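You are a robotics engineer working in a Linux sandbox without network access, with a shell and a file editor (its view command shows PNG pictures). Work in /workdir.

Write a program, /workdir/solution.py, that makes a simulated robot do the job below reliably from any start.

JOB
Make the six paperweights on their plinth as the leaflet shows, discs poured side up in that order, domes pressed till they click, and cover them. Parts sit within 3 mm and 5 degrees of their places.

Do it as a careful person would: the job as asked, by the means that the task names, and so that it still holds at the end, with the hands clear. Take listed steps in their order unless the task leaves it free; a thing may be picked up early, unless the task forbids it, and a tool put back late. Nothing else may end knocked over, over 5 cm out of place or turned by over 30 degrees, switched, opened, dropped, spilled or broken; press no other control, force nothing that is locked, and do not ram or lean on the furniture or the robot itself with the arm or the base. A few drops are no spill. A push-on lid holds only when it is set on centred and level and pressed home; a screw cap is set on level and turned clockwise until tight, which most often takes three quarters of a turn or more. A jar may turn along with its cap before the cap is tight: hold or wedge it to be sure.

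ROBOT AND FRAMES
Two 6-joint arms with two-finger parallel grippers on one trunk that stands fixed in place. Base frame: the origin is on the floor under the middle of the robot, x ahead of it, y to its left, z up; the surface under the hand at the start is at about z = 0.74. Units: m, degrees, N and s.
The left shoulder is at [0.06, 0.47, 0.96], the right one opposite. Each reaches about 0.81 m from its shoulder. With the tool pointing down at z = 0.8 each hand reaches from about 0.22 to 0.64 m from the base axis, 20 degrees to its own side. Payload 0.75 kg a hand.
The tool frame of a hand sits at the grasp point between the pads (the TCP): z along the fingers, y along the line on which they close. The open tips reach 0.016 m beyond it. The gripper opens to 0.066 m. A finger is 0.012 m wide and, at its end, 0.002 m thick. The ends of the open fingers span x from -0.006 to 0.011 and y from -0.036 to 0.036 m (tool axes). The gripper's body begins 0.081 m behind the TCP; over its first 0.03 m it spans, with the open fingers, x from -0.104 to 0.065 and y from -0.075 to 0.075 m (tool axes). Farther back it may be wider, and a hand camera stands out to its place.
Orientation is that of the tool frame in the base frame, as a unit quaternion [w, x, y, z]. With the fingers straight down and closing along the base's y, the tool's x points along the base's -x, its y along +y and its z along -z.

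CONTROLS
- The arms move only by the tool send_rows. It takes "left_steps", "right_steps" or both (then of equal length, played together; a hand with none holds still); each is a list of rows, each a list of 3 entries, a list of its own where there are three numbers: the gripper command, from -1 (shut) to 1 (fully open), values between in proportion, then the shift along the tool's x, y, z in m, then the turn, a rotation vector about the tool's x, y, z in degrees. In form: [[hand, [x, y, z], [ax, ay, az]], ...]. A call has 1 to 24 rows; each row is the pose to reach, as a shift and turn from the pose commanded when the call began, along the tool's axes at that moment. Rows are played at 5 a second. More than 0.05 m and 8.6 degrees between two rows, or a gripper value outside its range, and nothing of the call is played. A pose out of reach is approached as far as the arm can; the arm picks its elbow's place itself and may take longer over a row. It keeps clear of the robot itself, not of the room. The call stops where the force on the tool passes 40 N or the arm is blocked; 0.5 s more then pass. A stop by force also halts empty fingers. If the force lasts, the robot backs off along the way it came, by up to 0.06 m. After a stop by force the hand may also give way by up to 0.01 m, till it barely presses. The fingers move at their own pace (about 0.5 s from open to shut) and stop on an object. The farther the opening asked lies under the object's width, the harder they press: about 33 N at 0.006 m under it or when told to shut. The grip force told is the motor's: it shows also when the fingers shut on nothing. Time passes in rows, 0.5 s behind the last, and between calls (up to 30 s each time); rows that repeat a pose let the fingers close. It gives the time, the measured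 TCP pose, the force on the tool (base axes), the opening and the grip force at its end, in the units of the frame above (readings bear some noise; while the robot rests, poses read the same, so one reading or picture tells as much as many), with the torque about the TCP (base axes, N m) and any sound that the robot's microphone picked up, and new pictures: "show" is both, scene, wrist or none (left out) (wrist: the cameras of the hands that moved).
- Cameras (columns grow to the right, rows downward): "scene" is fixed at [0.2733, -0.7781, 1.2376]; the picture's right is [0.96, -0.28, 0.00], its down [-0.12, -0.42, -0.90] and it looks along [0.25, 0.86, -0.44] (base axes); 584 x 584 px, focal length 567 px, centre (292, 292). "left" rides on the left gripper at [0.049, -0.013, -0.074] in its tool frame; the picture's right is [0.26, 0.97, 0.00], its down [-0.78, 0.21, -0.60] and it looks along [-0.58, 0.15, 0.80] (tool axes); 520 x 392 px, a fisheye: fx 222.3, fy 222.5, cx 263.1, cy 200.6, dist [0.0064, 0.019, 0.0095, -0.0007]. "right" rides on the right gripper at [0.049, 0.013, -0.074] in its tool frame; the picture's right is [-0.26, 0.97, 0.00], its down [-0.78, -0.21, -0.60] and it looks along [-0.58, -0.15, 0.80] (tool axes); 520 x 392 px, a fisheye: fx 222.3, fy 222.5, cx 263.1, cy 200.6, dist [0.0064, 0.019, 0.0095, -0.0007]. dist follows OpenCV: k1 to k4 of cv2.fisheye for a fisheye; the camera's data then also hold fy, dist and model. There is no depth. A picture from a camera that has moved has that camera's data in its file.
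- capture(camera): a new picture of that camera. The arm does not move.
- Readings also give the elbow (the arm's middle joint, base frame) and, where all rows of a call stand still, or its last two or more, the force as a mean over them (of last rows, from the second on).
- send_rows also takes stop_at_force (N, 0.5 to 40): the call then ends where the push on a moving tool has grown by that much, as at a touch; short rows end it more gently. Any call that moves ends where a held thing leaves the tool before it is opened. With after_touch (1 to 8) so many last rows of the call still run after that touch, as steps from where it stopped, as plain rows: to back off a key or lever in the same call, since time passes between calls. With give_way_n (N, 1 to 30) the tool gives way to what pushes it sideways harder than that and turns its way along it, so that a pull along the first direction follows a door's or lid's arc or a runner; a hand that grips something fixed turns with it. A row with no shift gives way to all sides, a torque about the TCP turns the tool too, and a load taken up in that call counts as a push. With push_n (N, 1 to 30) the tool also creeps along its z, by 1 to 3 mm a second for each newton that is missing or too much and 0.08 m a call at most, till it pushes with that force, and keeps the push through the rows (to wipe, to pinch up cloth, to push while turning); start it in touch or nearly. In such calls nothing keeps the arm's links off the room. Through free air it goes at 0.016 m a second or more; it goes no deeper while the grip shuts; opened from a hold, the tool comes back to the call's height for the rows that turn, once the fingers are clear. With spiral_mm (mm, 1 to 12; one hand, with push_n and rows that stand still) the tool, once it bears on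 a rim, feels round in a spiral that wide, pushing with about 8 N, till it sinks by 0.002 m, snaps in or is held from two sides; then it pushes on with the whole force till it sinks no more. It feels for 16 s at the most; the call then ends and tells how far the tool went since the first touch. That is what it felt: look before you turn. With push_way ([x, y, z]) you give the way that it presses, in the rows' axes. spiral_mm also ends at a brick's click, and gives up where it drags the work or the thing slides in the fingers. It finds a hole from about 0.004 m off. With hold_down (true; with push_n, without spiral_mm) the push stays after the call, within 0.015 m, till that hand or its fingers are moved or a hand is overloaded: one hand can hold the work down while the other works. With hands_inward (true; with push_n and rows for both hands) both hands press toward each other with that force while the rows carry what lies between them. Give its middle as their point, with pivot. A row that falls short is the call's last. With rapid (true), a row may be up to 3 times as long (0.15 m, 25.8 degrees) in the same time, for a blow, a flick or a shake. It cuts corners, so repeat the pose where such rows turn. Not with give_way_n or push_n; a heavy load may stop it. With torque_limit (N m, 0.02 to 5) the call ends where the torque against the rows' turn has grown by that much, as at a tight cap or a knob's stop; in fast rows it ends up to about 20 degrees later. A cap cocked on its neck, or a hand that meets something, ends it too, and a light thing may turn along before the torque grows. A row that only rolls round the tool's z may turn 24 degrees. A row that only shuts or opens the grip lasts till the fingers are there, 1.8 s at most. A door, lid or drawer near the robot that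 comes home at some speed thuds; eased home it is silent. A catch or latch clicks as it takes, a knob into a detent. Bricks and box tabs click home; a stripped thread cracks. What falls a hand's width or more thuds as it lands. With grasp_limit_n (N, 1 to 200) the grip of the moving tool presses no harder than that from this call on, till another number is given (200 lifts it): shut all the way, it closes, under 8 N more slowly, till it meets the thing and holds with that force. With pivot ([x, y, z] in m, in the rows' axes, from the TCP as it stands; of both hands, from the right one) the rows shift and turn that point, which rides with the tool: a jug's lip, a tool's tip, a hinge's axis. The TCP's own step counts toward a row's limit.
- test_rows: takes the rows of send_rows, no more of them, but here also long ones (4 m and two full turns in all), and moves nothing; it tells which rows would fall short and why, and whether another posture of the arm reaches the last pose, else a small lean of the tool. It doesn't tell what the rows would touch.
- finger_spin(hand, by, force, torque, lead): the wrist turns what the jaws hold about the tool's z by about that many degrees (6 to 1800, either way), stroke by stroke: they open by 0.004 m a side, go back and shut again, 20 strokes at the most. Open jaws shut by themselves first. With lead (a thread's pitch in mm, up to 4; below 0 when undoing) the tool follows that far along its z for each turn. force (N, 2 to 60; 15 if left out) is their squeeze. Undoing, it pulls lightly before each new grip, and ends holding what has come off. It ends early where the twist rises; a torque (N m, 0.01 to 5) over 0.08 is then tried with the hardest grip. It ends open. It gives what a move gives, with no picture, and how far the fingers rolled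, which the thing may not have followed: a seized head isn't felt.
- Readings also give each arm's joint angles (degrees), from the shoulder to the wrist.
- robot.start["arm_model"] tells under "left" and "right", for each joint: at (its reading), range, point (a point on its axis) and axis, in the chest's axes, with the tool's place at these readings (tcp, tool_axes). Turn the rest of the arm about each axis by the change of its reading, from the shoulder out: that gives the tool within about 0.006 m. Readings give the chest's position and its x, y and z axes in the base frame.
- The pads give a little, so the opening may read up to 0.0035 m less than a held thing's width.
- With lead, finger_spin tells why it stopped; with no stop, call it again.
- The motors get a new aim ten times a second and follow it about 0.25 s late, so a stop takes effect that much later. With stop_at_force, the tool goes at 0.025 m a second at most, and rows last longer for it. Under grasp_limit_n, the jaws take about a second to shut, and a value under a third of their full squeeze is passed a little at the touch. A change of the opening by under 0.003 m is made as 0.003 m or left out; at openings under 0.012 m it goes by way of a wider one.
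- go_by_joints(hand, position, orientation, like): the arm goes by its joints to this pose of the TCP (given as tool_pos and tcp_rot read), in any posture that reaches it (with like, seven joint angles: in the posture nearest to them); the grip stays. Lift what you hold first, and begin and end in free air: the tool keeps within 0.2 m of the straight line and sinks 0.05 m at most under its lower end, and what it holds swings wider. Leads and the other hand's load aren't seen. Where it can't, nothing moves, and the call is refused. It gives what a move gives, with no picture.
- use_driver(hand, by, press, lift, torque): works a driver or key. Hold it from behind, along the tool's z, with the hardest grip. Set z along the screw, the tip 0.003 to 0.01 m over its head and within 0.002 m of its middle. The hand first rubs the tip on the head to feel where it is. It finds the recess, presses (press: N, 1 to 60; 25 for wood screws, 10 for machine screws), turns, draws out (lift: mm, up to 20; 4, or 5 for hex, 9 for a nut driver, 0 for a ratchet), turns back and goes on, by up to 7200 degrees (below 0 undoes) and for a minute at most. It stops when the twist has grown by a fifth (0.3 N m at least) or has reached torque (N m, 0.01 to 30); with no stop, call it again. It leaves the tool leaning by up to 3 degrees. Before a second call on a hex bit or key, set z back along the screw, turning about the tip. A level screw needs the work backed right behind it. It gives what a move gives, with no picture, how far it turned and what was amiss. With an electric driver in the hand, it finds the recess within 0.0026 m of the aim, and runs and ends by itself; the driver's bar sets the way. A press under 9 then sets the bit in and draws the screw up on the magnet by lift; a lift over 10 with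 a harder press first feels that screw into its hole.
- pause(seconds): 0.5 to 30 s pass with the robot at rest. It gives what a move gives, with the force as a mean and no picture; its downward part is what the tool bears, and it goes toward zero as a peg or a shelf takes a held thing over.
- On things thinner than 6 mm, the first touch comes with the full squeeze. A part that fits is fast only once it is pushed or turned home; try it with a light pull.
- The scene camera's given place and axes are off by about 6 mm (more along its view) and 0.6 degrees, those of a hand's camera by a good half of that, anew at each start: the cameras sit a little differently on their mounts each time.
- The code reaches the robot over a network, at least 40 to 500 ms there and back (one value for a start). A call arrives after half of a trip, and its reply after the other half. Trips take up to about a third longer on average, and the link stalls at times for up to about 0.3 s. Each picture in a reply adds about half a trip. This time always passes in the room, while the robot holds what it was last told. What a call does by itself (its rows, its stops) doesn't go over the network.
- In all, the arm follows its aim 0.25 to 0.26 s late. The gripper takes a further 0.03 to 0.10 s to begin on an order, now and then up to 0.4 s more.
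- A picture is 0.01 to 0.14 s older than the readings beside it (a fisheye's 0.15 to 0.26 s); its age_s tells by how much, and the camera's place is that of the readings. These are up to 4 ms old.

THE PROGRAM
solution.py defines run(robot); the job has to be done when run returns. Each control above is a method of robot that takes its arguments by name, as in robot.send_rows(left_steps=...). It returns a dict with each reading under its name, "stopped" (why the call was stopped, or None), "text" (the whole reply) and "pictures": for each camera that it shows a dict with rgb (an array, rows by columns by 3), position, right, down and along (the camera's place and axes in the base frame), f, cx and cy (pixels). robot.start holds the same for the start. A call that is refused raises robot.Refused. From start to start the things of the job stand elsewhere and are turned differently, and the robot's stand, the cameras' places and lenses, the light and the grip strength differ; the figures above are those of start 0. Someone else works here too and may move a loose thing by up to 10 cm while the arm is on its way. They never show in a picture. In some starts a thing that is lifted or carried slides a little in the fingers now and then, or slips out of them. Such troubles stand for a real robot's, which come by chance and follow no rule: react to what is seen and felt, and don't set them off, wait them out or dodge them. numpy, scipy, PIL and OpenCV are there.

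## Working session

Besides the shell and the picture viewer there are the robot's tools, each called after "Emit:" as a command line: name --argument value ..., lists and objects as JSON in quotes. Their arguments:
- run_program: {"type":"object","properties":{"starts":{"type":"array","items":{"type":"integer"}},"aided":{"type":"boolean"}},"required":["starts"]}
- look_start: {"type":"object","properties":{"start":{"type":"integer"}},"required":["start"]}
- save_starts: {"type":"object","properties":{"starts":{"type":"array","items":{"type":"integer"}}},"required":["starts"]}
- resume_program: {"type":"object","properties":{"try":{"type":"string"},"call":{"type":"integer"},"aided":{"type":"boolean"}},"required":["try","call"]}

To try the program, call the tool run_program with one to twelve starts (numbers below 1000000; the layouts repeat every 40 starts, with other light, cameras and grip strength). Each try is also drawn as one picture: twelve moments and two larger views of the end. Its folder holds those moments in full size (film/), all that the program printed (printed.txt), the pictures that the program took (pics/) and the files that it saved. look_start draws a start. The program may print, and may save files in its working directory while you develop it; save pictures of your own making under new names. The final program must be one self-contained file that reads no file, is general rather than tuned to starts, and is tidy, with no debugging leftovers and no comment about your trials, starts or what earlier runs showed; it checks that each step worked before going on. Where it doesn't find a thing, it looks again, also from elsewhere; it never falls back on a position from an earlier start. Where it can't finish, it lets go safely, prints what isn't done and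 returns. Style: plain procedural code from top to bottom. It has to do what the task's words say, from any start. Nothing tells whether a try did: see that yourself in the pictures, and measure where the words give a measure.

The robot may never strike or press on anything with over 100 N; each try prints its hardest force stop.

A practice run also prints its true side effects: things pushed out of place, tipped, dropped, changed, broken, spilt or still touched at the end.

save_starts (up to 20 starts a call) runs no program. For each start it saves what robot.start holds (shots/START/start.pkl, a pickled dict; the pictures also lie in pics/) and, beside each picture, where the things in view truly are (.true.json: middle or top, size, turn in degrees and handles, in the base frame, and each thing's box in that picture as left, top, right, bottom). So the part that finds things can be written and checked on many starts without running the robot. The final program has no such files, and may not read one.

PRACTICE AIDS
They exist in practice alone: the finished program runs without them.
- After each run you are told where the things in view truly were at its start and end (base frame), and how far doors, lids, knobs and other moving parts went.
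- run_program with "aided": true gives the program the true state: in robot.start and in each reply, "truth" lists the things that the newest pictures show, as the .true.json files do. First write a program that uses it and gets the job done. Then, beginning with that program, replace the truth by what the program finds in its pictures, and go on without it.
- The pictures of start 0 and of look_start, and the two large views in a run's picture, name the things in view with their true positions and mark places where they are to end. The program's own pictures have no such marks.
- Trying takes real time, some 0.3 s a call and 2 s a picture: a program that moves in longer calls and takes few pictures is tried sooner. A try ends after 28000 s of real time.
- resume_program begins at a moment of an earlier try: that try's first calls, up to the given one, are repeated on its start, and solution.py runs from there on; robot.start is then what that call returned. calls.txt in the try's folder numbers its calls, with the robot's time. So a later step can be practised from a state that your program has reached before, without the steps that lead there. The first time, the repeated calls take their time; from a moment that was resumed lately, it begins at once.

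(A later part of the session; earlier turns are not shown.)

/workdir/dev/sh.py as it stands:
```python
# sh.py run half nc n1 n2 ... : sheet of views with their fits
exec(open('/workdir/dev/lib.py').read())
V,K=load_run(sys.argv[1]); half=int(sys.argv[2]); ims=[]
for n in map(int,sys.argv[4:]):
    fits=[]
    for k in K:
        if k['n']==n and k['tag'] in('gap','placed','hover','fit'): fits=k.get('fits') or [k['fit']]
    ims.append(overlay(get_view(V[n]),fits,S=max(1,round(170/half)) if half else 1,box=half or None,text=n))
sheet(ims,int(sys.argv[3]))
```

```bash
cd /workdir && grep -n "v4[2-9]\|v5[0-8]" runs/063_start168/log.txt | grep -v miss | cut -c1-400 && python3 dev/sh.py 063_start168 0 3 43 44 45 46 47 48
```

```text
219:c118 v42 survey setting ((dome [498.3 373.0 748.5] 0.466) (dome [645.1 372.4 742.6] 0.436) (dome [495.4 300.4 756.9] 0.555) (dome [569.8 300.2 746.0] 0.437) (dome [577.4 399.7 742.3] 0.357) (setting [682.1 140.0 742.8] 0.31) (setting [349.8 94.6 743.8] 0.349))
221:c119 v43 survey setting ((dome [644.7 372.5 749.5] 0.486) (dome [573.5 304.7 745.1] 0.506) (dome [644.7 301.9 746.0] 0.458) (dome [583.8 404.5 737.6] 0.359) (setting [818.9 92.6 748.9] 0.309) (setting [781.2 54.1 745.4] 0.339) (setting [691.4 136.3 742.7] 0.393) (setting [811.5 133.8 748.7] 0.336) (setting [769.8 211.5 749.2] 0.278) (setting [745.4 271.6 751.3] 0.259) (setting [782.3 240.3 750
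223:c120 v44 closer None [677.1 145.1 773.5] 0.538 40.0
225:c121 v45 closer setting [727.2 246.7 767.5] 0.525 42.7
227:c122 v46 hover setting  0.5 168 [7.35 -3.43 -0.84] [734.6 243.3 766.7] tilt 30.5 (-1.9 39.1) (0.00647 0.102 0.5 0.238)
229:c123 v47 hover setting  0.594 167 [3.84 -0.13 0.36] [738.4 243.2 767.0] tilt 28.5 (-14.6 41.1) (0.00684 0.096 0.594 0.273)
233:c127 v47 shut [3.56 0.60 2.80] 0 plan [9.11 -0.18 13.4]
235:c129 v47 SETBACK the setting was not gripped
236:c129 v47 ===== setting teal
238:c130 v48 survey setting ((dome [643.9 375.4 751.8] 0.533) (setting [702.3 74.2 742.0] 0.472) (dome [641.7 303.4 756.3] 0.562) (setting [832.3 250.7 749.3] 0.349) (setting [844.4 178.5 747.5] 0.275) (setting [800.1 215.8 740.9] 0.342) (setting [814.4 206.1 745.2] 0.32) (setting [811.7 264.8 742.5] 0.37) (setting [972.8 149.3 747.8] 0.407) (setting [798.7 73.1 745.3] 0.253) (setting [786.9 41.9 
240:c131 v49 survey setting ((dome [498.2 373.0 748.8] 0.466) (dome [646.4 372.8 741.9] 0.443) (dome [496.1 300.6 754.6] 0.549) (dome [569.6 300.5 746.5] 0.45) (setting [574.8 397.3 745.2] 0.357) (dome [632.7 300.3 748.0] 0.357) (setting [679.6 82.5 748.8] 0.377) (setting [346.2 100.8 747.2] 0.355))
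242:c132 v50 survey setting ((dome [643.7 371.7 750.7] 0.481) (dome [572.9 304.8 744.7] 0.49) (dome [642.4 300.2 753.7] 0.531) (dome [583.5 403.4 739.5] 0.361) (setting [790.5 56.3 745.8] 0.398) (setting [812.1 93.0 745.5] 0.345) (setting [799.3 221.4 741.7] 0.317) (setting [813.7 193.9 746.3] 0.288) (setting [818.5 124.5 746.1] 0.367))
244:c133 v51 survey setting ((dome [564.0 301.8 754.7] 0.493) (dome [493.1 304.0 760.6] 0.524) (dome [640.3 370.9 743.7] 0.437) (dome [494.1 373.5 758.6] 0.618) (dome [575.8 403.0 748.8] 0.426) (dome [639.9 298.1 740.8] 0.448) (setting [514.3 515.6 746.3] 0.272))
246:c134 v52 closer setting [515.2 518.8 745.1] 0.24 0.365
248:c135 v53 survey setting ((dome [500.0 372.5 741.5] 0.456) (dome [497.6 299.3 743.6] 0.435) (dome [559.7 295.5 748.9] 0.413) (setting [340.0 113.6 754.4] 0.503) (dome [577.6 396.0 743.6] 0.363))
250:c136 v54 survey setting ((setting [307.9 -67.5 759.9] 0.443) (setting [452.0 -29.2 745.1] 0.262) (setting [380.9 2.14 751.6] 0.28))
252:c137 v55 closer setting [378.8 -1.00 757.1] 0.221 0.18
254:c138 v56 closer setting [456.5 -36.8 735.5] 0.229 0.212
256:c139 v57 survey setting ((setting [704.4 70.4 745.2] 0.406) (setting [694.9 -96.0 749.8] 0.294) (setting [782.4 73.6 749.8] 0.437) (setting [768.7 -66.2 751.1] 0.337) (setting [793.4 221.5 748.3] 0.298) (setting [743.9 92.0 748.2] 0.313))
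258:c140 v58 closer setting [709.1 71.8 741.7] 0.5 0.654
259:c140 v58 SETBACK a setting is out of reach
260:c140 v58 ===== setting teal
```

View /workdir/v/a.png

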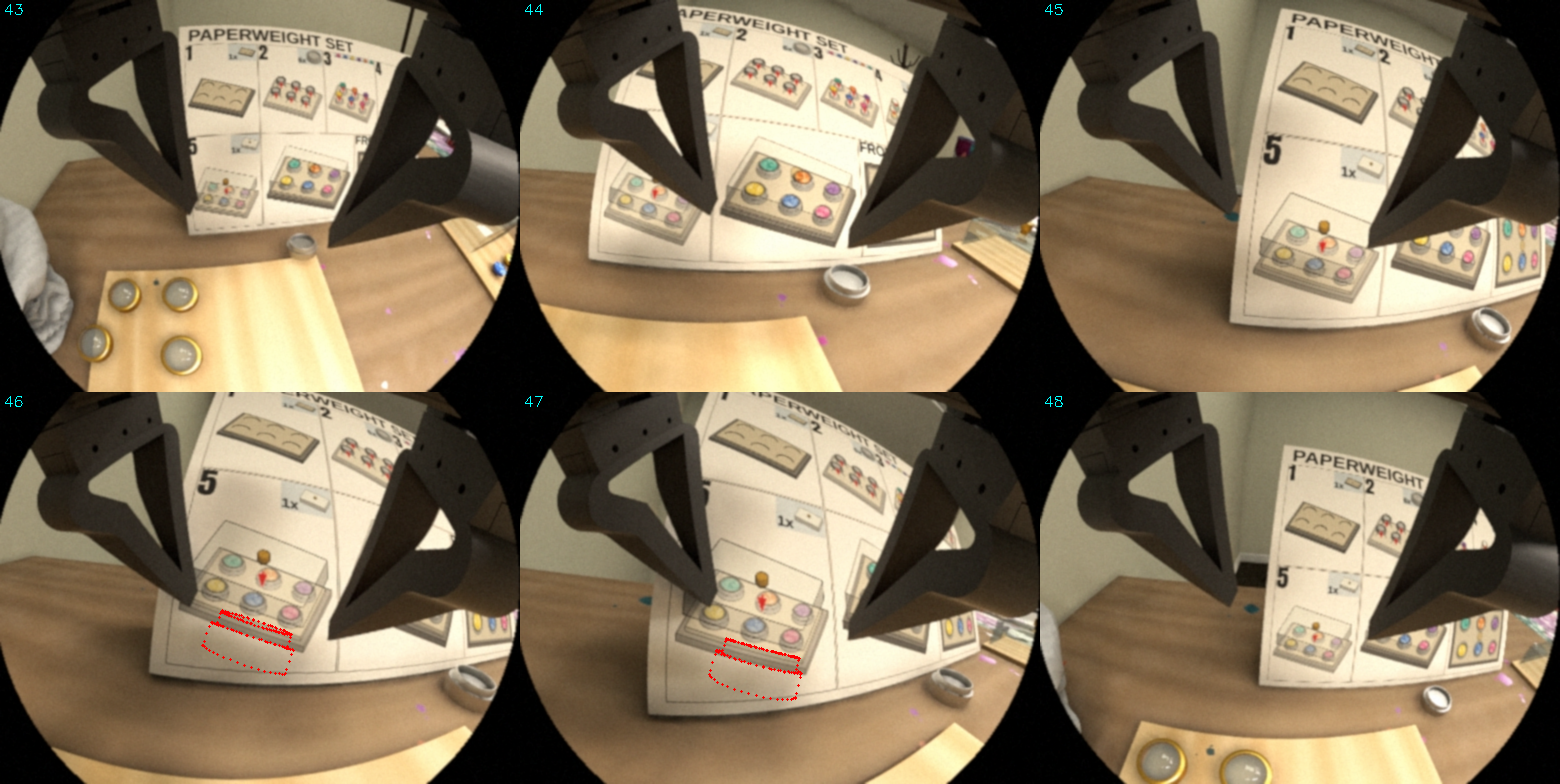

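```bash
cd /workdir && cat src/a_head.py src/b_kin.py
```

```text
"""Make six paperweights on their plinth, as the leaflet shows, and cover them.

The plinth is drawn to where both hands reach it upright, and serves as the gauge on which each arm
finds the errors of its joints. Every part is measured in the hand's camera before it is taken, again
in the hand over its place, and once more after it is let go. Lengths are in m, angles in degrees.
"""
import cv2
import numpy as np
from scipy import ndimage
from scipy.optimize import least_squares
from scipy.spatial.transform import Rotation

MM = 0.001
UP = np.array([0.0, 0.0, 1.0])
TABLE_Z, PLATE_Z = 0.740, 0.765
TABLE_FROM = 0.197                               # the table's near edge
STAND_CLEARS = 0.266                             # from this x on, a hand gets down past the robot's stand
TRAVEL_Z = 0.835                                 # at this height the hand carries a part clear over the others
FREE_AIR_Z = 0.85                                # above it, neither the hand nor its load touches anything
TIP = 16 * MM                                    # how far the fingertips reach beyond the TCP
FULL_OPENING = 66 * MM
PAD_X = 3 * MM                                   # the middle of the fingertips along the tool's x
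PADS = np.array([PAD_X, 0, TIP - 3.5 * MM])      # between the ends of the pads, which hold a part
FINGERTIPS = np.array([3.8 * MM, 0, TIP])        # where the shut fingers touch what is under them
# A finger in the tool's axes (mm), y counted from its pad: four corners about the tip, then the knuckle.
FINGER_OUTLINE = np.array([[-12.1, 2.4, -14], [-1.2, -0.6, 16], [8.9, -0.2, 16], [13.8, 16.2, -14],
                           [26, 25, -25], [32, 60, -35], [-10, 90, -75], [-40, 6, -70]])
FINGER_COLOUR = np.array([1.13, 1.0, 0.81])      # in a picture without a cast

PLATE_HALF = np.array([98.0, 65.0]) * MM         # the cream plate that holds the recesses
PLINTH_HALF = np.array([108.0, 75.0]) * MM
RECESS_RADIUS, RECESS_DEPTH, LEDGE_DEPTH = 22.1 * MM, 3.4 * MM, 10 * MM
COVER_HALF, COVER_WALL, COVER_HEIGHT = np.array([102.5, 69.5]) * MM, 3 * MM, 48.5 * MM
COVER_WEIGHT = 2.2                               # N
KNOB_Z = 58 * MM                                 # the underside of the cover's knob, over the cover's foot
# The leaflet's view from above, in the plinth's axes (x to the right, y to the back), in working order.
PLACES = {'pink': (66, -33), 'blue': (0, -33), 'yellow': (-66, -33),
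          'purple': (66, 33), 'orange': (0, 33), 'teal': (-66, 33)}
# The strips of the plate between two recesses, or a recess and its edge: their middle, direction and width (mm).
BRIDGES = ([((x, 0), 0, 22) for x in (-66, 0, 66)] + [((x, y), 0, 10) for x in (-66, 0, 66) for y in (-60, 60)]
           + [((x, y), 90, 22 if abs(x) < 66 else 10) for x in (-93, -33, 33, 93) for y in (-33, 33)])
HUES = {'pink': 334, 'blue': 219, 'yellow': 51, 'purple': 274, 'orange': 25, 'teal': 174}

# Round parts (mm): solids and hulls as (radius, bottom, top), and the circles that show as (radius, height).
SETTING_BODY = [(21.1, 0, 11.7), (18.1, 11.7, 18.6)]
SETTING_RIMS = [(21.1, 0), (21.1, 11.7), (18.1, 11.7), (18.1, 18.6), (15.9, 18.6)]
SHAPES = {
    'setting': dict(solids=SETTING_BODY, hull=SETTING_BODY, circles=SETTING_RIMS + [(15.9, 10)], bore=15.9),
    'filled': dict(solids=SETTING_BODY, hull=SETTING_BODY, circles=SETTING_RIMS, bore=15.9),
    'dome': dict(solids=[(21.25, 0, 10.5)], hull=[(21.5, 0, 11), (16, 11, 17), (10, 17, 22)],
                 circles=[(21.25, 0), (21.4, 10.5), (17.35, 11.05)]),
    'disc': dict(solids=[(14.8, 0.8, 7)], hull=[(15, 0, 7)], circles=[(14.8, 0.8), (14.8, 7)]),
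    'knob': dict(solids=[(6.5, -9, 0), (11, 0, 12)], hull=[(11, 0, 12)], circles=[(6.5, -9), (11, 0), (11, 12)]),
    'upturned setting': dict(solids=[(21.1, 0, 11), (20.3, 11, 11.7)], circles=[(21.1, 0), (20.3, 11.7)]),
    'upturned disc': dict(solids=[(14, 0, 7)], circles=[(14.8, 0), (14, 7)]),
    'upturned dome': dict(solids=[(21.6, 0, 10.5)], bore=19.2,
                          circles=[(21.6, 0), (21.6, 10.5), (19.2, 10.5), (19.2, 1.5), (17.35, 0)]),
}
WIDTH = {'setting': 42 * MM, 'dome': 44 * MM, 'disc': 30 * MM, 'knob': 22 * MM}
CLEAR = {'setting': 0.38, 'dome': 0.4, 'disc': 0.54, 'knob': 0.4}       # how well a part's edges show, at the least
# For the search from above: between which radii (mm) a part's rims lie, how high on it, and on what level.
RIMS = {'setting': (15.5, 22, 12 * MM, 0.759), 'dome': (15.5, 22, 12 * MM, 0.759),
        'disc': (13.5, 16.5, 6 * MM, 0.759), 'knob': (9.5, 13.5, 7 * MM, 0.814)}
# How high the fingertips stand over the underside of what they grip.
TIP_HEIGHT = {'setting': 6 * MM, 'dome': 3.5 * MM, 'disc': 4.3 * MM, 'knob': -MM}
SEAT_HEIGHT = {'setting': 0.0, 'disc': 10 * MM, 'dome': 12 * MM}       # over the floor of the recess
MOUTH_HEIGHT = {'setting': RECESS_DEPTH, 'disc': 18 * MM, 'dome': 18 * MM}   # where it would catch
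# Stroke by stroke, how far (mm) a part is aimed past its seat and under that mouth.
STROKES = {'setting': [(3, 4), (5.5, 4.8), (8, 5.7)], 'disc': [(1, 1.5), (2.5, 1.5), (4, 1.5)],
           'dome': [(3, 5.5), (5, 8), (5, 10.5)]}
# Where it may be let go (mm): so far under the mouth and past the seat at the least, and so far off it at the most.
READY = {'setting': (2.3, 0, 3.3), 'disc': (0.5, -1, 2.4), 'dome': (2.3, 0, 4.5)}
# A seated part: from what height (mm) it shows, by how much a level fit may fall short of a free one,
# and how far aside (mm), how high (mm) and how tilted it may look.
SEATED = {'setting': (3.4, 0.04, 3.3, 1.4, 4.5), 'disc': (6.5, 0.12, 4.5, 2.9, 8), 'dome': (-1, 0.04, 3.6, 3.9, 6.5)}
# An upturned part: how high (mm) its band stands, and how far the hand leans to take it and to lay it down.
TURNING = {'setting': (6.9, -44, 62), 'disc': (0, -42, 58), 'dome': (11.5, -46, 62)}
STEEP = 25.0                                     # the hand follows the tilt of a leaning part no farther than this
TIPPING = 10.0                                   # a part goes in tipped, so that its low edge finds the way

# Where a hand looks for loose parts; y counts toward its own side.
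SEARCH_SPOTS = {'setting': [(0.46, 0.24), (0.59, 0.22), (0.5, 0.38)],
                'dome': [(0.46, 0.38), (0.59, 0.38), (0.5, 0.24)],
                'disc': [(0.46, 0.25), (0.56, 0.25), (0.46, 0.38)],
                'knob': [(0.6, 0.25), (0.6, 0.36), (0.48, 0.25)]}
WIDER_SEARCH = [(0.35, 0.28), (0.42, 0.1), (0.56, 0.08), (0.28, 0.12), (0.3, 0.4)]

JOINTS = [0, 1, 3, 4, 5, 6]                      # waist, shoulder, elbow, forearm roll, wrist pitch, wrist roll
UPPER_ARM, FOREARM, WRIST = 0.306, 0.300, 0.200
STRETCH = 0.962                                  # beyond it, the joints' friction reads as a hard push
ELBOW_BENT = 66.0                                # the elbow's reading from which on it may turn fast under a load
SHOULDER_STOP = 80.0                             # the upper arm's largest angle from the vertical
# How far a joint's aim has to lead it, turning up and turning down, and how that grows with its lever.
LEAD = np.array([[0.06, 0.34, -0.03, 0.14, 0.18, 0.18], [-0.16, 0.26, -0.75, -0.26, -0.11, -0.08]])
LEAD_PER_LEVER = np.array([[0, 1.5, 0, 0, 3.2, 0], [0, 4.4, 0, 0, 3.2, 0]])
STIFFNESS = np.array([38.0, 265.0, 227.0, 18.0, 37.0, 15.0])  # N m per radian


class Failed(Exception):
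    """A step that could not be done."""


class Setback(Exception):
    """Something that calls for a new look and another try."""


class Slipped(Setback):
    """What was held has left the fingers."""


class BadGrip(Setback):
    """The held part has to be set down and taken anew."""


class Blocked(BadGrip):
    """Something lies in the held part's place."""


class PlinthMoved(Setback):
    """The plinth has to be looked for again."""


# ---------------------------------------------------------------- geometry

def turn(vector):
    """The rotation matrix of a rotation vector in radians."""
    return cv2.Rodrigues(np.asarray(vector, float))[0]


def turn_of(matrix):
    return Rotation.from_matrix(matrix).as_rotvec()


def yawed(angle):
    return turn(UP * np.radians(angle))


def yaw_of(matrix):
    return np.degrees(np.arctan2(matrix[1, 0], matrix[0, 0]))


def wrapped(angle, period=360.0):
    return (angle + period / 2) % period - period / 2


def unit(vectors):
    return vectors / (np.linalg.norm(vectors, axis=-1, keepdims=True) + 1e-12)


def squared_up(columns):
    """The rotation matrix nearest to three roughly orthogonal axes."""
    u, _, vt = np.linalg.svd(np.array(columns, float).T)
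    return u @ vt


def tilt_of(rot):
    return float(np.degrees(np.arccos(np.clip(rot[2, 2], -1, 1))))


def levelling(axis):
    """The least rotation that sets an axis upright."""
    return turn(unit(np.cross(axis, UP)) * np.arccos(np.clip(axis[2], -1, 1)))


def flat_distance(a, b):
    return float(np.hypot(a[0] - b[0], a[1] - b[1]))


def at_height(point, z):
    return np.array([point[0], point[1], z])


# ---------------------------------------------------------------- the arms' geometry

def make_arm(start, name):
    model = start['arm_model'][name]
    arm = dict(name=name, axis=unit(np.array(model['axis'], float))[JOINTS], point=np.array(model['point'])[JOINTS],
               zero=np.array(model['at'], float)[JOINTS], tcp=np.array(model['tcp']),
               tcp_axes=squared_up(model['tool_axes']), chest=np.array(start['chest position']),
               errors=np.zeros(6), lead=LEAD.copy(), load=np.zeros(6), sightings=[],
               grip=1.0, held=None, clicked=False, anchored=False, wary=False)
    arm['base'] = arm['chest'] + arm['point'][0]
    read_arm(arm, start)
    arm['aim'] = arm['joints'].copy()
    picture = start['pictures'][name]
    pos, rot = tool_pose(arm)
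    arm['eye'] = rot.T @ (picture['position'] - pos)
    arm['eye_axes'] = rot.T @ squared_up([picture['right'], picture['down'], picture['along']])
    arm['backdrop'] = make_view(arm, picture)['image']
    return arm


def chain(arm, joints):
    """The tool's position and rotation at these joint angles, and its motion per degree of each."""
    rot, pos, axes, points = np.eye(3), arm['chest'], [], []
    for axis, point, angle in zip(arm['axis'], arm['point'], joints - arm['zero']):
        axes.append(rot @ axis)
        points.append(rot @ point + pos)
        step = turn(axis * np.radians(angle))
        pos = pos + rot @ (point - step @ point)
        rot = rot @ step
    pos = pos + rot @ arm['tcp']
    return pos, rot @ arm['tcp_axes'], np.radians(np.hstack([np.cross(axes, pos - np.array(points)), axes]).T)


def solve_joints(arm, pos, rot, joints):
    """The joint angles near the given ones that put the tool at this pose."""
    for _ in range(40):
        now, axes, jacobian = chain(arm, joints)
        miss = np.r_[pos - now, turn_of(rot @ axes.T)]
        if np.abs(miss).max() < 2e-6:
            break
        step = np.linalg.lstsq(jacobian, miss, rcond=None)[0]
        joints = joints + step / max(1.0, np.abs(step).max() / 15)
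    return joints


def solve_point(arm, point, to, joints):
    """The joint angles that take a point of the tool to a place by the waist, shoulder and wrist pitch alone."""
    joints, used = joints.copy(), [0, 1, 4]
    for _ in range(6):
        pos, rot, jacobian = chain(arm, joints)
        moves = jacobian[:3] + np.cross(jacobian[3:].T, rot @ point).T
        joints[used] += np.linalg.solve(moves[:, used], to - pos - rot @ point)
    return joints


def read_arm(arm, reply):
    """Take the joint angles from a reply, refined by the tool's pose, since both are rounded."""
    name = arm['name']
    joints = np.array(reply[name + '_joint angles'])[JOINTS]
    pos, rot, jacobian = chain(arm, joints)
    told = Rotation.from_quat(np.roll(reply[name + '_tcp_rot'], -1)).as_matrix()
    miss = np.r_[reply[name + '_tool_pos'] - pos, turn_of(told @ rot.T), np.zeros(6)]
    noise = np.repeat([0.1 * MM, np.radians(0.05), 0.035, 0.035], 3)
    effects = np.vstack([jacobian, np.eye(6)])
    arm['joints'] = joints + np.linalg.lstsq(effects / noise[:, None], miss / noise, rcond=None)[0]
    arm['opening'] = reply[name + '_opening']


def tool_pose(arm):
    """Where the tool truly is, as far as the errors of the joints are known."""
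    return chain(arm, arm['joints'] + arm['errors'])[:2]


def holds_cover(arm):
    return bool(arm['held']) and arm['held']['kind'] == 'knob'


def bearing(arm, point):
    return np.degrees(np.arctan2(point[1] - arm['base'][1], point[0] - arm['base'][0]))


def outward(arm, point):
    return unit(at_height(point - arm['base'], 0))


def pointing_down(arm, point, roll=0.0, lean=0.0):
    """The tool's rotation over a point: the camera toward the shoulder, then rolled, then leaning outward."""
    return yawed(bearing(arm, point)) @ turn([0, -np.radians(lean), 0]) @ yawed(roll) @ np.diag([-1.0, 1.0, -1.0])


def gripping(arm, point, roll=0.0, lean=0.0):
    """Like pointing_down, but leaning about the line on which the fingers close, so that this stays level."""
    return yawed(roll) @ pointing_down(arm, point, 0.0, lean)


def attitude(arm, point, rot):
    """The roll and the lean for which pointing_down comes nearest to a rotation."""
    local = yawed(-bearing(arm, point)) @ rot @ np.diag([-1.0, 1.0, -1.0])
    return yaw_of(local), np.degrees(np.arcsin(-local[0, 2]))


def can_reach(arm, pos, rot, pitch=-90.0):
    """Whether the arm reaches a pose with the shoulder short of its stop and the wrist pitched down so far."""
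    wrist = pos - WRIST * rot[:, 2] - arm['chest'] - arm['point'][1]
    span = np.linalg.norm(wrist)
    if span > STRETCH * (UPPER_ARM + FOREARM):
        return False
    bend = np.arccos((UPPER_ARM ** 2 + span ** 2 - FOREARM ** 2) / (2 * UPPER_ARM * span))
    shoulder, ahead = np.arccos(wrist[2] / span) - bend, unit(at_height(wrist, 0))
    forearm = unit(wrist - UPPER_ARM * (np.sin(shoulder) * ahead + np.cos(shoulder) * UP))
    under = np.cross(np.cross(UP, ahead), forearm)
    return np.degrees(shoulder) - arm['errors'][1] < SHOULDER_STOP and under @ rot[:, 2] >= np.sin(np.radians(pitch))


def least_lean(arm, point, roll=0.0):
    return next((lean for lean in range(50) if can_reach(arm, point, pointing_down(arm, point, roll, lean))), 50)


def within_reach(arm, pos, rot):
    """A position, drawn in toward the shoulder by as little as brings it within reach."""
    places = [pos - back * MM * outward(arm, pos) for back in range(0, 200, 2)]
    return next((place for place in places if can_reach(arm, place, rot)), pos)
```

```bash
cd /workdir && cat src/f_motion.py src/j_run.py
```

```text
# ---------------------------------------------------------------- moving

def steps_between(arm, first, last):
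    """Joint aims that lead from one to another, no farther apart than a row may step."""
    (pos, rot, _), (to, axes, _) = chain(arm, first), chain(arm, last)
    if np.linalg.norm(to - pos) < 0.046 and np.linalg.norm(turn_of(rot.T @ axes)) < 0.14:
        return [last]
    return steps_between(arm, first, (first + last) / 2) + steps_between(arm, (first + last) / 2, last)


def play(robot, arm, aims, grip=None, look=False, **options):
    """Send joint aims to the arm as rows. Gives the last reply."""
    arm['grip'] = arm['grip'] if grip is None else float(np.clip(grip, -1, 1))
    steps = [arm['aim']]
    for aim in aims + [aims[-1]] * 2 * look:
        steps += steps_between(arm, steps[-1], aim)
    for first in range(1, len(steps), 24):
        pos, rot, _ = chain(arm, arm['aim'])
        poses = [chain(arm, aim) for aim in steps[first:first + 24]]
        rows = [[arm['grip'], (rot.T @ (to - pos)).tolist(), np.degrees(turn_of(rot.T @ axes)).tolist()]
                for to, axes, _ in poses]
        show = 'wrist' if look and first + 24 >= len(steps) else 'none'
        reply = robot.send_rows(**{arm['name'] + '_steps': rows}, show=show, **options)
        read_arm(arm, reply)
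        arm['aim'] = steps[first + len(rows) - 1]
        trace(arm, reply)  #DBG
        arm['clicked'] |= 'snap' in reply['text'] or 'click' in reply['text']
        if reply['stopped']:
            arm.update(aim=arm['joints'].copy(), load=np.zeros(6), anchored=False)
            break
    if arm['held'] and (arm['opening'] < arm['held']['width'] - 6 * MM or 'left the tool' in str(reply['stopped'])):
        arm['held'] = None
        raise Slipped('a part slipped from the fingers')
    return reply


def anchor(robot, arm):
    """Command the arm's aim outright. Rows count from the commanded pose, which is unknown at first or after a stop."""
    pos, rot, _ = chain(arm, arm['aim'])
    try:
        reply = robot.go_by_joints(hand=arm['name'], position=pos.tolist(), like=np.insert(arm['aim'], 2, 0.0).tolist(),
                                   orientation=np.roll(Rotation.from_matrix(rot).as_quat(), 1).tolist())
    except robot.Refused:
        note('ANCHOR REFUSED')  #DBG
        return
    note('ANCHOR', arm['name'], np.array(reply[arm['name'] + '_joint angles'])[JOINTS] - arm['joints'])  #DBG
    read_arm(arm, reply)
    trace(arm, reply)  #DBG
    arm['anchored'] = not reply['stopped']


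def swing(robot, arm, pos, rot, pitch):
    """Go to a pose by the joints, with the wrist pitched to about this angle; rows do not get past a straight wrist."""
    arm['aim'] = solve_joints(arm, pos, rot, np.r_[arm['joints'][:3], 0, pitch, 0]) - arm['errors']
    anchor(robot, arm)
    if np.abs(arm['joints'] - arm['aim']).max() > 5:
        arm.update(aim=arm['joints'].copy(), anchored=False)
        raise Failed('the wrist did not swing over')


def leads_at(arm, joints):
    return arm['lead'] + LEAD_PER_LEVER * np.degrees(chain(arm, joints)[2][2])


def relax(robot, arm, look=False):
    """Take the push off the tool where it stands, so that it does not spring forward when it lets go."""
    arm['load'] = np.zeros(6)
    return play(robot, arm, [arm['joints'] + leads_at(arm, arm['joints']).mean(0)] * 2, look=look)


def slowed(joints, path):
    """Cut a path finer where the elbow is nearly straight, since there its friction at speed reads as a hard push."""
    steps = [joints]
    for joints in path:
        count = 1 + int(abs(joints[2] - steps[-1][2]) / 1.2) * (min(joints[2], steps[-1][2]) < ELBOW_BENT)
        steps += list(np.linspace(steps[-1], joints, count + 1)[1:])
    return steps[1:]


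def follow(robot, arm, path, grip=None, look=False, push=None):
    """Lead the joints along a path of readings, each aimed ahead by what its friction holds back.

    With push, the tool is in touch with something and is to bear on it with that force (N, base axes).
    In free air, what the joints miss corrects their leads; a wide miss means that a row fell short.
    """
    if not arm['anchored'] and tool_pose(arm)[0][2] > FREE_AIR_Z:
        anchor(robot, arm)
    path = slowed(arm['joints'], path) if holds_cover(arm) or arm['wary'] else path
    force = (0 * UP if push is None else push) + COVER_WEIGHT * UP * holds_cover(arm)
    load = np.degrees(np.degrees(force @ chain(arm, path[-1])[2][:3]) / STIFFNESS)
    aim, last, way, aims = arm['aim'] - arm['load'], arm['joints'], np.zeros(6), []
    run = np.zeros(6)  #DBG
    for index, joints in enumerate(path):
        moving = np.abs(joints - last) > 0.03
        run = np.where(moving & (np.sign(joints - last) != way), 0, run) + np.abs(joints - last) * moving  #DBG
        way, last = np.where(moving, np.sign(joints - last), way), np.where(moving, joints, last)
        aim = np.where(moving, joints + np.where(way > 0, *leads_at(arm, joints)), aim)
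        aims.append(aim + arm['load'] + (load - arm['load']) * min(1, (index + 1) / min(3, len(path))))
    arm['load'] = load
    reply = play(robot, arm, aims, grip, look)
    miss = arm['joints'] - path[-1]
    if push is None:
        if reply['stopped']:
            arm['wary'] = True
            raise Setback('the arm was stopped on its way')
        if np.abs(miss).max() > 1.7:
            note('DRIFT', miss)  #DBG
            arm['anchored'] = False
        else:
            arm['lead'] = arm['lead'] - 0.3 * np.clip(miss, -0.6, 0.6) * [way > 0, way < 0]
    keep('move', hand=arm['name'], joints=arm['joints'], aim=arm['aim'], way=way, run=run, free=push is None, anchored=arm['anchored'], cover=bool(np.any(force)), opening=arm['opening'], step=path[-1] - path[max(-3, -len(path))])  #DBG
    note('   miss', miss, (chain(arm, arm['joints'])[0] - chain(arm, path[-1])[0]) @ yawed(bearing(arm, tool_pose(arm)[0])) / MM, DBG['force'])  #DBG
    return reply


def path_through(arm, poses, stride):
    """Joint readings along straight lines through true tool poses, slowing toward the end."""
    pos, rot = tool_pose(arm)
    joints, path = arm['joints'] + arm['errors'], []
    for index, (to, axes) in enumerate(poses):
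        twist = turn_of(axes @ rot.T)
        count = int(max(1, np.ceil(np.linalg.norm(to - pos) / stride), np.ceil(np.linalg.norm(twist) / 0.11)))
        shares = list(np.arange(1, count + 1) / count)
        if index == len(poses) - 1:
            shares[-1:] = [1 - 0.45 / count, 1 - 0.15 / count, 1]
        for share in shares:
            joints = solve_joints(arm, pos + share * (to - pos), turn(share * twist) @ rot, joints)
            path.append(joints - arm['errors'])
        pos, rot = to, axes
    return path


def move(robot, arm, poses, grip=None, look=False, stride=0.03, push=None):
    return follow(robot, arm, path_through(arm, poses, stride), grip, look, push)


def ease(robot, arm, point, to, look=False, push=None):
    """Take a point of the tool a short way. The elbow, which moves in jerks, stays."""
    step = solve_point(arm, point, to, arm['joints'] + arm['errors']) - arm['errors'] - arm['joints']
    return follow(robot, arm, [arm['joints'] + share * step for share in (0.3, 0.6, 0.85, 1.0)], look=look, push=push)


def settle(robot, arm, point, to, slack):
    """Ease a point of the tool to a place till it is about within a slack: outward, sideways and in height (mm)."""
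    for share in (1.0, 1.1, 1.25, 1.4, 1.6):
        pos, rot = tool_pose(arm)
        if (np.abs((pos + rot @ point - to) @ yawed(bearing(arm, to))) < share * np.array(slack) * MM).all():
            break
        ease(robot, arm, point, to)


def travel(robot, arm, pos, rot, grip=None, look=False, height=TRAVEL_Z):
    """Go to a pose, by way of a safe height unless it is close by. The wrist rolls the way that keeps it in range."""
    now, axes = tool_pose(arm)
    if not arm['anchored'] and now[2] < FREE_AIR_Z:
        move(robot, arm, [(within_reach(arm, at_height(now, FREE_AIR_Z + 0.015), axes), axes)], push=0 * UP)
        now, axes = tool_pose(arm)
    z = max(height * (flat_distance(now, pos) > 0.02), min(now[2], pos[2]))
    first = within_reach(arm, at_height(now, max(z, now[2])), axes)
    last = within_reach(arm, at_height(pos, max(z, pos[2])), rot)
    (roll, lean), (new_roll, new_lean) = attitude(arm, now, axes), attitude(arm, pos, rot)
    count = int(max(1, np.ceil(flat_distance(now, pos) / 0.06), np.ceil(abs(new_roll - roll) / 40)))
    poses = [(first, axes)] if now[2] < z - 2 * MM else []
    for share in np.arange(1, count) / count:
        point = first + share * (last - first)
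        between = roll + share * (new_roll - roll)
        slant = max(lean + share * (new_lean - lean), least_lean(arm, point, between))
        poses.append((point, pointing_down(arm, point, between, slant)))
    return move(robot, arm, poses + [(last, rot)] * bool(pos[2] < z - MM) + [(pos, rot)], grip, look)


def set_opening(robot, arm, opening, look=False, **options):
    return play(robot, arm, [arm['aim']] * 2, grip_for(opening), look, **options)


def grip_for(opening):
    return 2 * opening / FULL_OPENING - 1


def view_of(robot, arm, reply):
    """The picture that came with a reply, or else a new one."""
    picture = reply['pictures'].get(arm['name']) or robot.capture(camera=arm['name'])['pictures'][arm['name']]
    view = dict(make_view(arm, picture), reply=reply)
    keep_view(arm, view, picture, reply)  #DBG
    return view


def look_at(robot, arm, point, distance, lean=0.0, roll=0.0, ahead=5.0):
    """Take a picture with a point in the clear part of it, below the fingers."""
    sight = np.array([-np.sin(np.radians(ahead)), 0, np.cos(np.radians(ahead))])
    for slant in np.arange(lean, 60, 4):
        rot = pointing_down(arm, point, roll, slant)
        pos = point - rot @ (arm['eye'] + distance * sight)
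        if can_reach(arm, pos, rot):
            break
    return view_of(robot, arm, travel(robot, arm, pos, rot, None if arm['held'] else 1.0, look=True, height=0.86))


def park(robot, arm):
    pos = at_height(arm['base'] + [0.26, 0, 0], 0.98)
    travel(robot, arm, pos, pointing_down(arm, pos), height=0.93)



# ---------------------------------------------------------------- the job

def persist(step, *arguments):
    """Do a step, and do it anew after a setback."""
    for _ in range(3):
        try:
            return step(*arguments)
        except Setback as setback:
            note('SETBACK', setback)  #DBG
            trouble = setback
    raise Failed(str(trouble))


def withdraw(robot, arm, job):
    """Set down what the hand still holds, and take the hand clear of the work."""
    if holds_cover(arm):
        set_cover_aside(robot, arm, job)
    elif arm['held']:
        put_aside(robot, arm, job)
    park(robot, arm)


def run(robot):
    arms = {name: make_arm(robot.start, name) for name in ('left', 'right')}
    job = dict(arms=arms, stand=0, made={}, feet={})
    parts = [(kind, colour) for kind in ('setting', 'disc', 'dome') for colour in PLACES]
    try:
        persist(bring_plinth, robot, job)
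        for kind, colour in parts:
            arm = arms['right' if kind == 'disc' else 'left']
            add_part(robot, arm, job, kind, colour)
            if all(kind in job['made'].get(other, []) for other in PLACES):
                persist(park, robot, arm)
        keep('state', job=job, kind='cover', colour='', call=DBG['call'])  #DBG
        add_cover(robot, arms['right'], job)
    except (Failed, robot.Refused) as reason:
        missing = [f'{colour} {kind}' for kind, colour in parts if kind not in job['made'].get(colour, [])]
        print(f'Stopped: {reason}. Not done: {", ".join(missing + ["cover"])}.')
    for arm in arms.values():
        try:
            persist(withdraw, robot, arm, job)
        except (Failed, robot.Refused) as reason:
            print(f'The {arm["name"]} hand is not clear: {reason}.')
```

```bash
cd /workdir && ls runs/063_start168 | head -30; ls shots | head -50; for s in 8 48 88 128 168; do ls -d runs/*_start$s 2>/dev/null; done; grep -n "hover setting" runs/06[13]_start168/log.txt | cut -c1-200
```

```text
calls.txt
film
film.png
log.txt
pics
printed.txt
solution.py
views.pkl
0
1
10
11
12
13
14
15
16
17
18
19
2
3
4
5
6
7
8
9
runs/023_start8
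runs/039_start48
runs/051_start88
runs/054_start128
runs/061_start168
runs/063_start168
runs/061_start168/log.txt:75:c38 v14 hover setting  0.63 191 [1.00 -0.75 -0.30] [497.9 229.2 748.9] tilt 0.219 (-8.45e-16 -0) (0.0114 0.0829 0.63 0.633)
runs/061_start168/log.txt:105:c53 v20 hover setting  0.626 190 [2.58 0.01 1.66] [498.7 157.4 749.4] tilt 0.11 (8.58e-16 -0) (0.00978 0.0836 0.626 0.612)
runs/061_start168/log.txt:140:c70 v27 hover setting  0.615 190 [0.62 0.99 0.71] [570.2 229.7 747.6] tilt 0.217 (6.96e-15 -0) (0.0143 0.0734 0.615 0.599)
runs/061_start168/log.txt:165:c83 v32 hover setting  0.608 188 [1.71 1.75 2.99] [571.4 157.4 748.3] tilt 0.538 (-1.08e-14 6.0) (0.012 0.0745 0.608 0.539)
runs/061_start168/log.txt:198:c100 v39 hover setting  0.493 188 [1.09 -0.33 -0.93] [643.7 229.3 748.9] tilt 0.558 (2.17e-15 14.0) (0.0169 0.0693 0.493 0.505)
runs/061_start168/log.txt:229:c117 v46 hover setting  0.585 166 [-15.0 5.87 15.3] [677.7 144.0 761.2] tilt 29.7 (20.1 42.6) (0.0392 0.227 0.585 0.411)
runs/061_start168/log.txt:231:c118 v47 hover setting  0.567 168 [2.34 0.65 2.93] [680.0 144.6 764.1] tilt 33.4 (19.4 37.0) (0.0408 0.196 0.567 0.386)
runs/061_start168/log.txt:245:c128 v50 hover setting  0.494 167 [-9.62 5.90 8.59] [689.1 143.3 753.2] tilt 28.6 (2.73e-16 42.0) (0.0325 0.135 0.494 0.419)
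runs/061_start168/log.txt:247:c129 v51 hover setting  0.503 169 [13.3 -7.48 -5.33] [702.5 135.8 747.9] tilt 32.2 (10.6 39.6) (0.0311 0.141 0.503 0.488)
runs/061_start168/log.txt:249:c130 v52 hover setting  0.566 167 [1.83 0.32 1.98] [704.3 136.1 749.8] tilt 21.1 (18.4 47.6) (0.0254 0.167 0.566 0.389)
runs/061_start168/log.txt:251:c131 v53 hover setting  0.521 167 [-1.97 -2.33 3.51] [702.3 133.8 753.3] tilt 25.0 (17.7 47.7) (0.104 0.182 0.521 0.31)
runs/061_start168/log.txt:264:c140 v56 hover setting  0.439 168 [1.35 0.04 -0.66] [688.3 127.0 745.8] tilt 24.3 (20.5 41.6) (0.0812 0.155 0.439 0.341)
runs/061_start168/log.txt:278:c152 v58 hover setting  0.621 189 [-0.64 1.13 1.40] [316.4 330.9 738.9] tilt 0.54 (1.35e-15 2.0) (0.0151 0.0923 0.621 0.647)
runs/063_start168/log.txt:84:c46 v16 hover setting  0.609 189 [-4.17 1.95 11.6] [497.1 229.4 748.9] tilt 0.431 (2.11e-16 -0) (0.0158 0.0824 0.609 0.603)
runs/063_start168/log.txt:110:c60 v21 hover setting  0.627 190 [3.12 0.83 2.13] [498.5 157.4 748.8] tilt 0.853 (-5.29e-16 -0) (0.00849 0.0916 0.627 0.589)
runs/063_start168/log.txt:137:c75 v26 hover setting  0.609 190 [1.64 1.46 1.19] [570.2 229.2 748.9] tilt 0.466 (8.07e-16 -0) (0.0143 0.0693 0.609 0.599)
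runs/063_start168/log.txt:168:c91 v32 hover setting  0.589 189 [2.58 2.39 4.55] [571.5 157.1 749.4] tilt 0.374 (-2.45e-15 6.0) (0.0102 0.0753 0.589 0.553)
runs/063_start168/log.txt:196:c106 v38 hover setting  0.492 190 [0.26 0.53 -0.32] [643.2 229.5 749.3] tilt 0.919 (2.04e-15 16.0) (0.0175 0.0732 0.492 0.503)
runs/063_start168/log.txt:227:c122 v46 hover setting  0.5 168 [7.35 -3.43 -0.84] [734.6 243.3 766.7] tilt 30.5 (-1.9 39.1) (0.00647 0.102 0.5 0.238)
runs/063_start168/log.txt:229:c123 v47 hover setting  0.594 167 [3.84 -0.13 0.36] [738.4 243.2 767.0] tilt 28.5 (-14.6 41.1) (0.00684 0.096 0.594 0.273)
```

```bash
cd /workdir; cat dev/lib.py | head -80
```

```text
# offline loader: the program's sources as one namespace, and helpers to look at fits
import glob,pickle,json,sys,os,time
for _f in sorted(glob.glob('/workdir/src/*.py')): exec(compile(open(_f).read(),_f,'exec'))
np.set_printoptions(precision=2,suppress=True,linewidth=200)
def old_run(name):
    return pickle.load(open(f'/workdir/runs/{name}/log.pkl','rb'))
def overlay(view,fits,S=3,box=None,text='',size=None):
    im=np.clip(view['image'],0,255).astype(np.uint8)
    px=[project(view,f['edges'][:,:3]@f['rot'].T+f['pos']) for f in fits if f and 'edges' in f]
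    if box is None: box=(0,0,520,392)
    elif np.isscalar(box):
        c=((px[0].max(0)+px[0].min(0))/2).astype(int) if px else (260,196)
        x0=int(np.clip(c[0]-box,0,520-2*box)); y0=int(np.clip(c[1]-box,0,392-2*box)); box=(x0,y0,x0+2*box,y0+2*box)
    x0,y0,x1,y1=box
    im=cv2.resize(im[y0:y1,x0:x1],None,fx=S,fy=S,interpolation=cv2.INTER_CUBIC)
    for p,col in zip(px,[(255,0,0),(0,200,0),(0,80,255),(255,0,255),(0,255,255),(255,255,0)]*5):
        for u in (p-[x0,y0]+0.5)*S: cv2.circle(im,(int(u[0]),int(u[1])),1,col,-1)
    im=im[::-1,::-1].copy(); cv2.putText(im,str(text),(3,14),0,0.5,(0,255,255),1); return im
def sheet(ims,nc,out='/workdir/v/a.png'):
    h=max(i.shape[0] for i in ims); w=max(i.shape[1] for i in ims)
    ims=[np.pad(i,((0,h-i.shape[0]),(0,w-i.shape[1]),(0,0))) for i in ims]
    while len(ims)%nc: ims.append(ims[0]*0)
    cv2.imwrite(out,np.vstack([np.hstack(ims[i:i+nc]) for i in range(0,len(ims),nc)])[:,:,::-1])
def note(*a): print(*a)
def keep(*a,**k): pass
def load_run(name):
    d=glob.glob(f'/workdir/runs/{name}*')[0]; V={}; K=[]
    with open(d+'/views.pkl','rb') as f:
        while True:
            try: e=pickle.load(f)
            except Exception: break
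            if 'tag' in e: K.append(e)
            else: V[e['n']]=e
    return V,K
def get_view(e):
    v=make_view(e['arm'],dict(e['picture'],rgb=cv2.imdecode(e['picture']['rgb'],1))); v['truth']=e['truth']; v['arm']=e['arm']; return v
DBG={}
def sub(f,a,b):
    f='/workdir/src/'+f if not f.startswith('/') else f
    f=glob.glob(f+'*')[0]; s=open(f).read(); assert a in s,(f,a); open(f,'w').write(s.replace(a,b))
```

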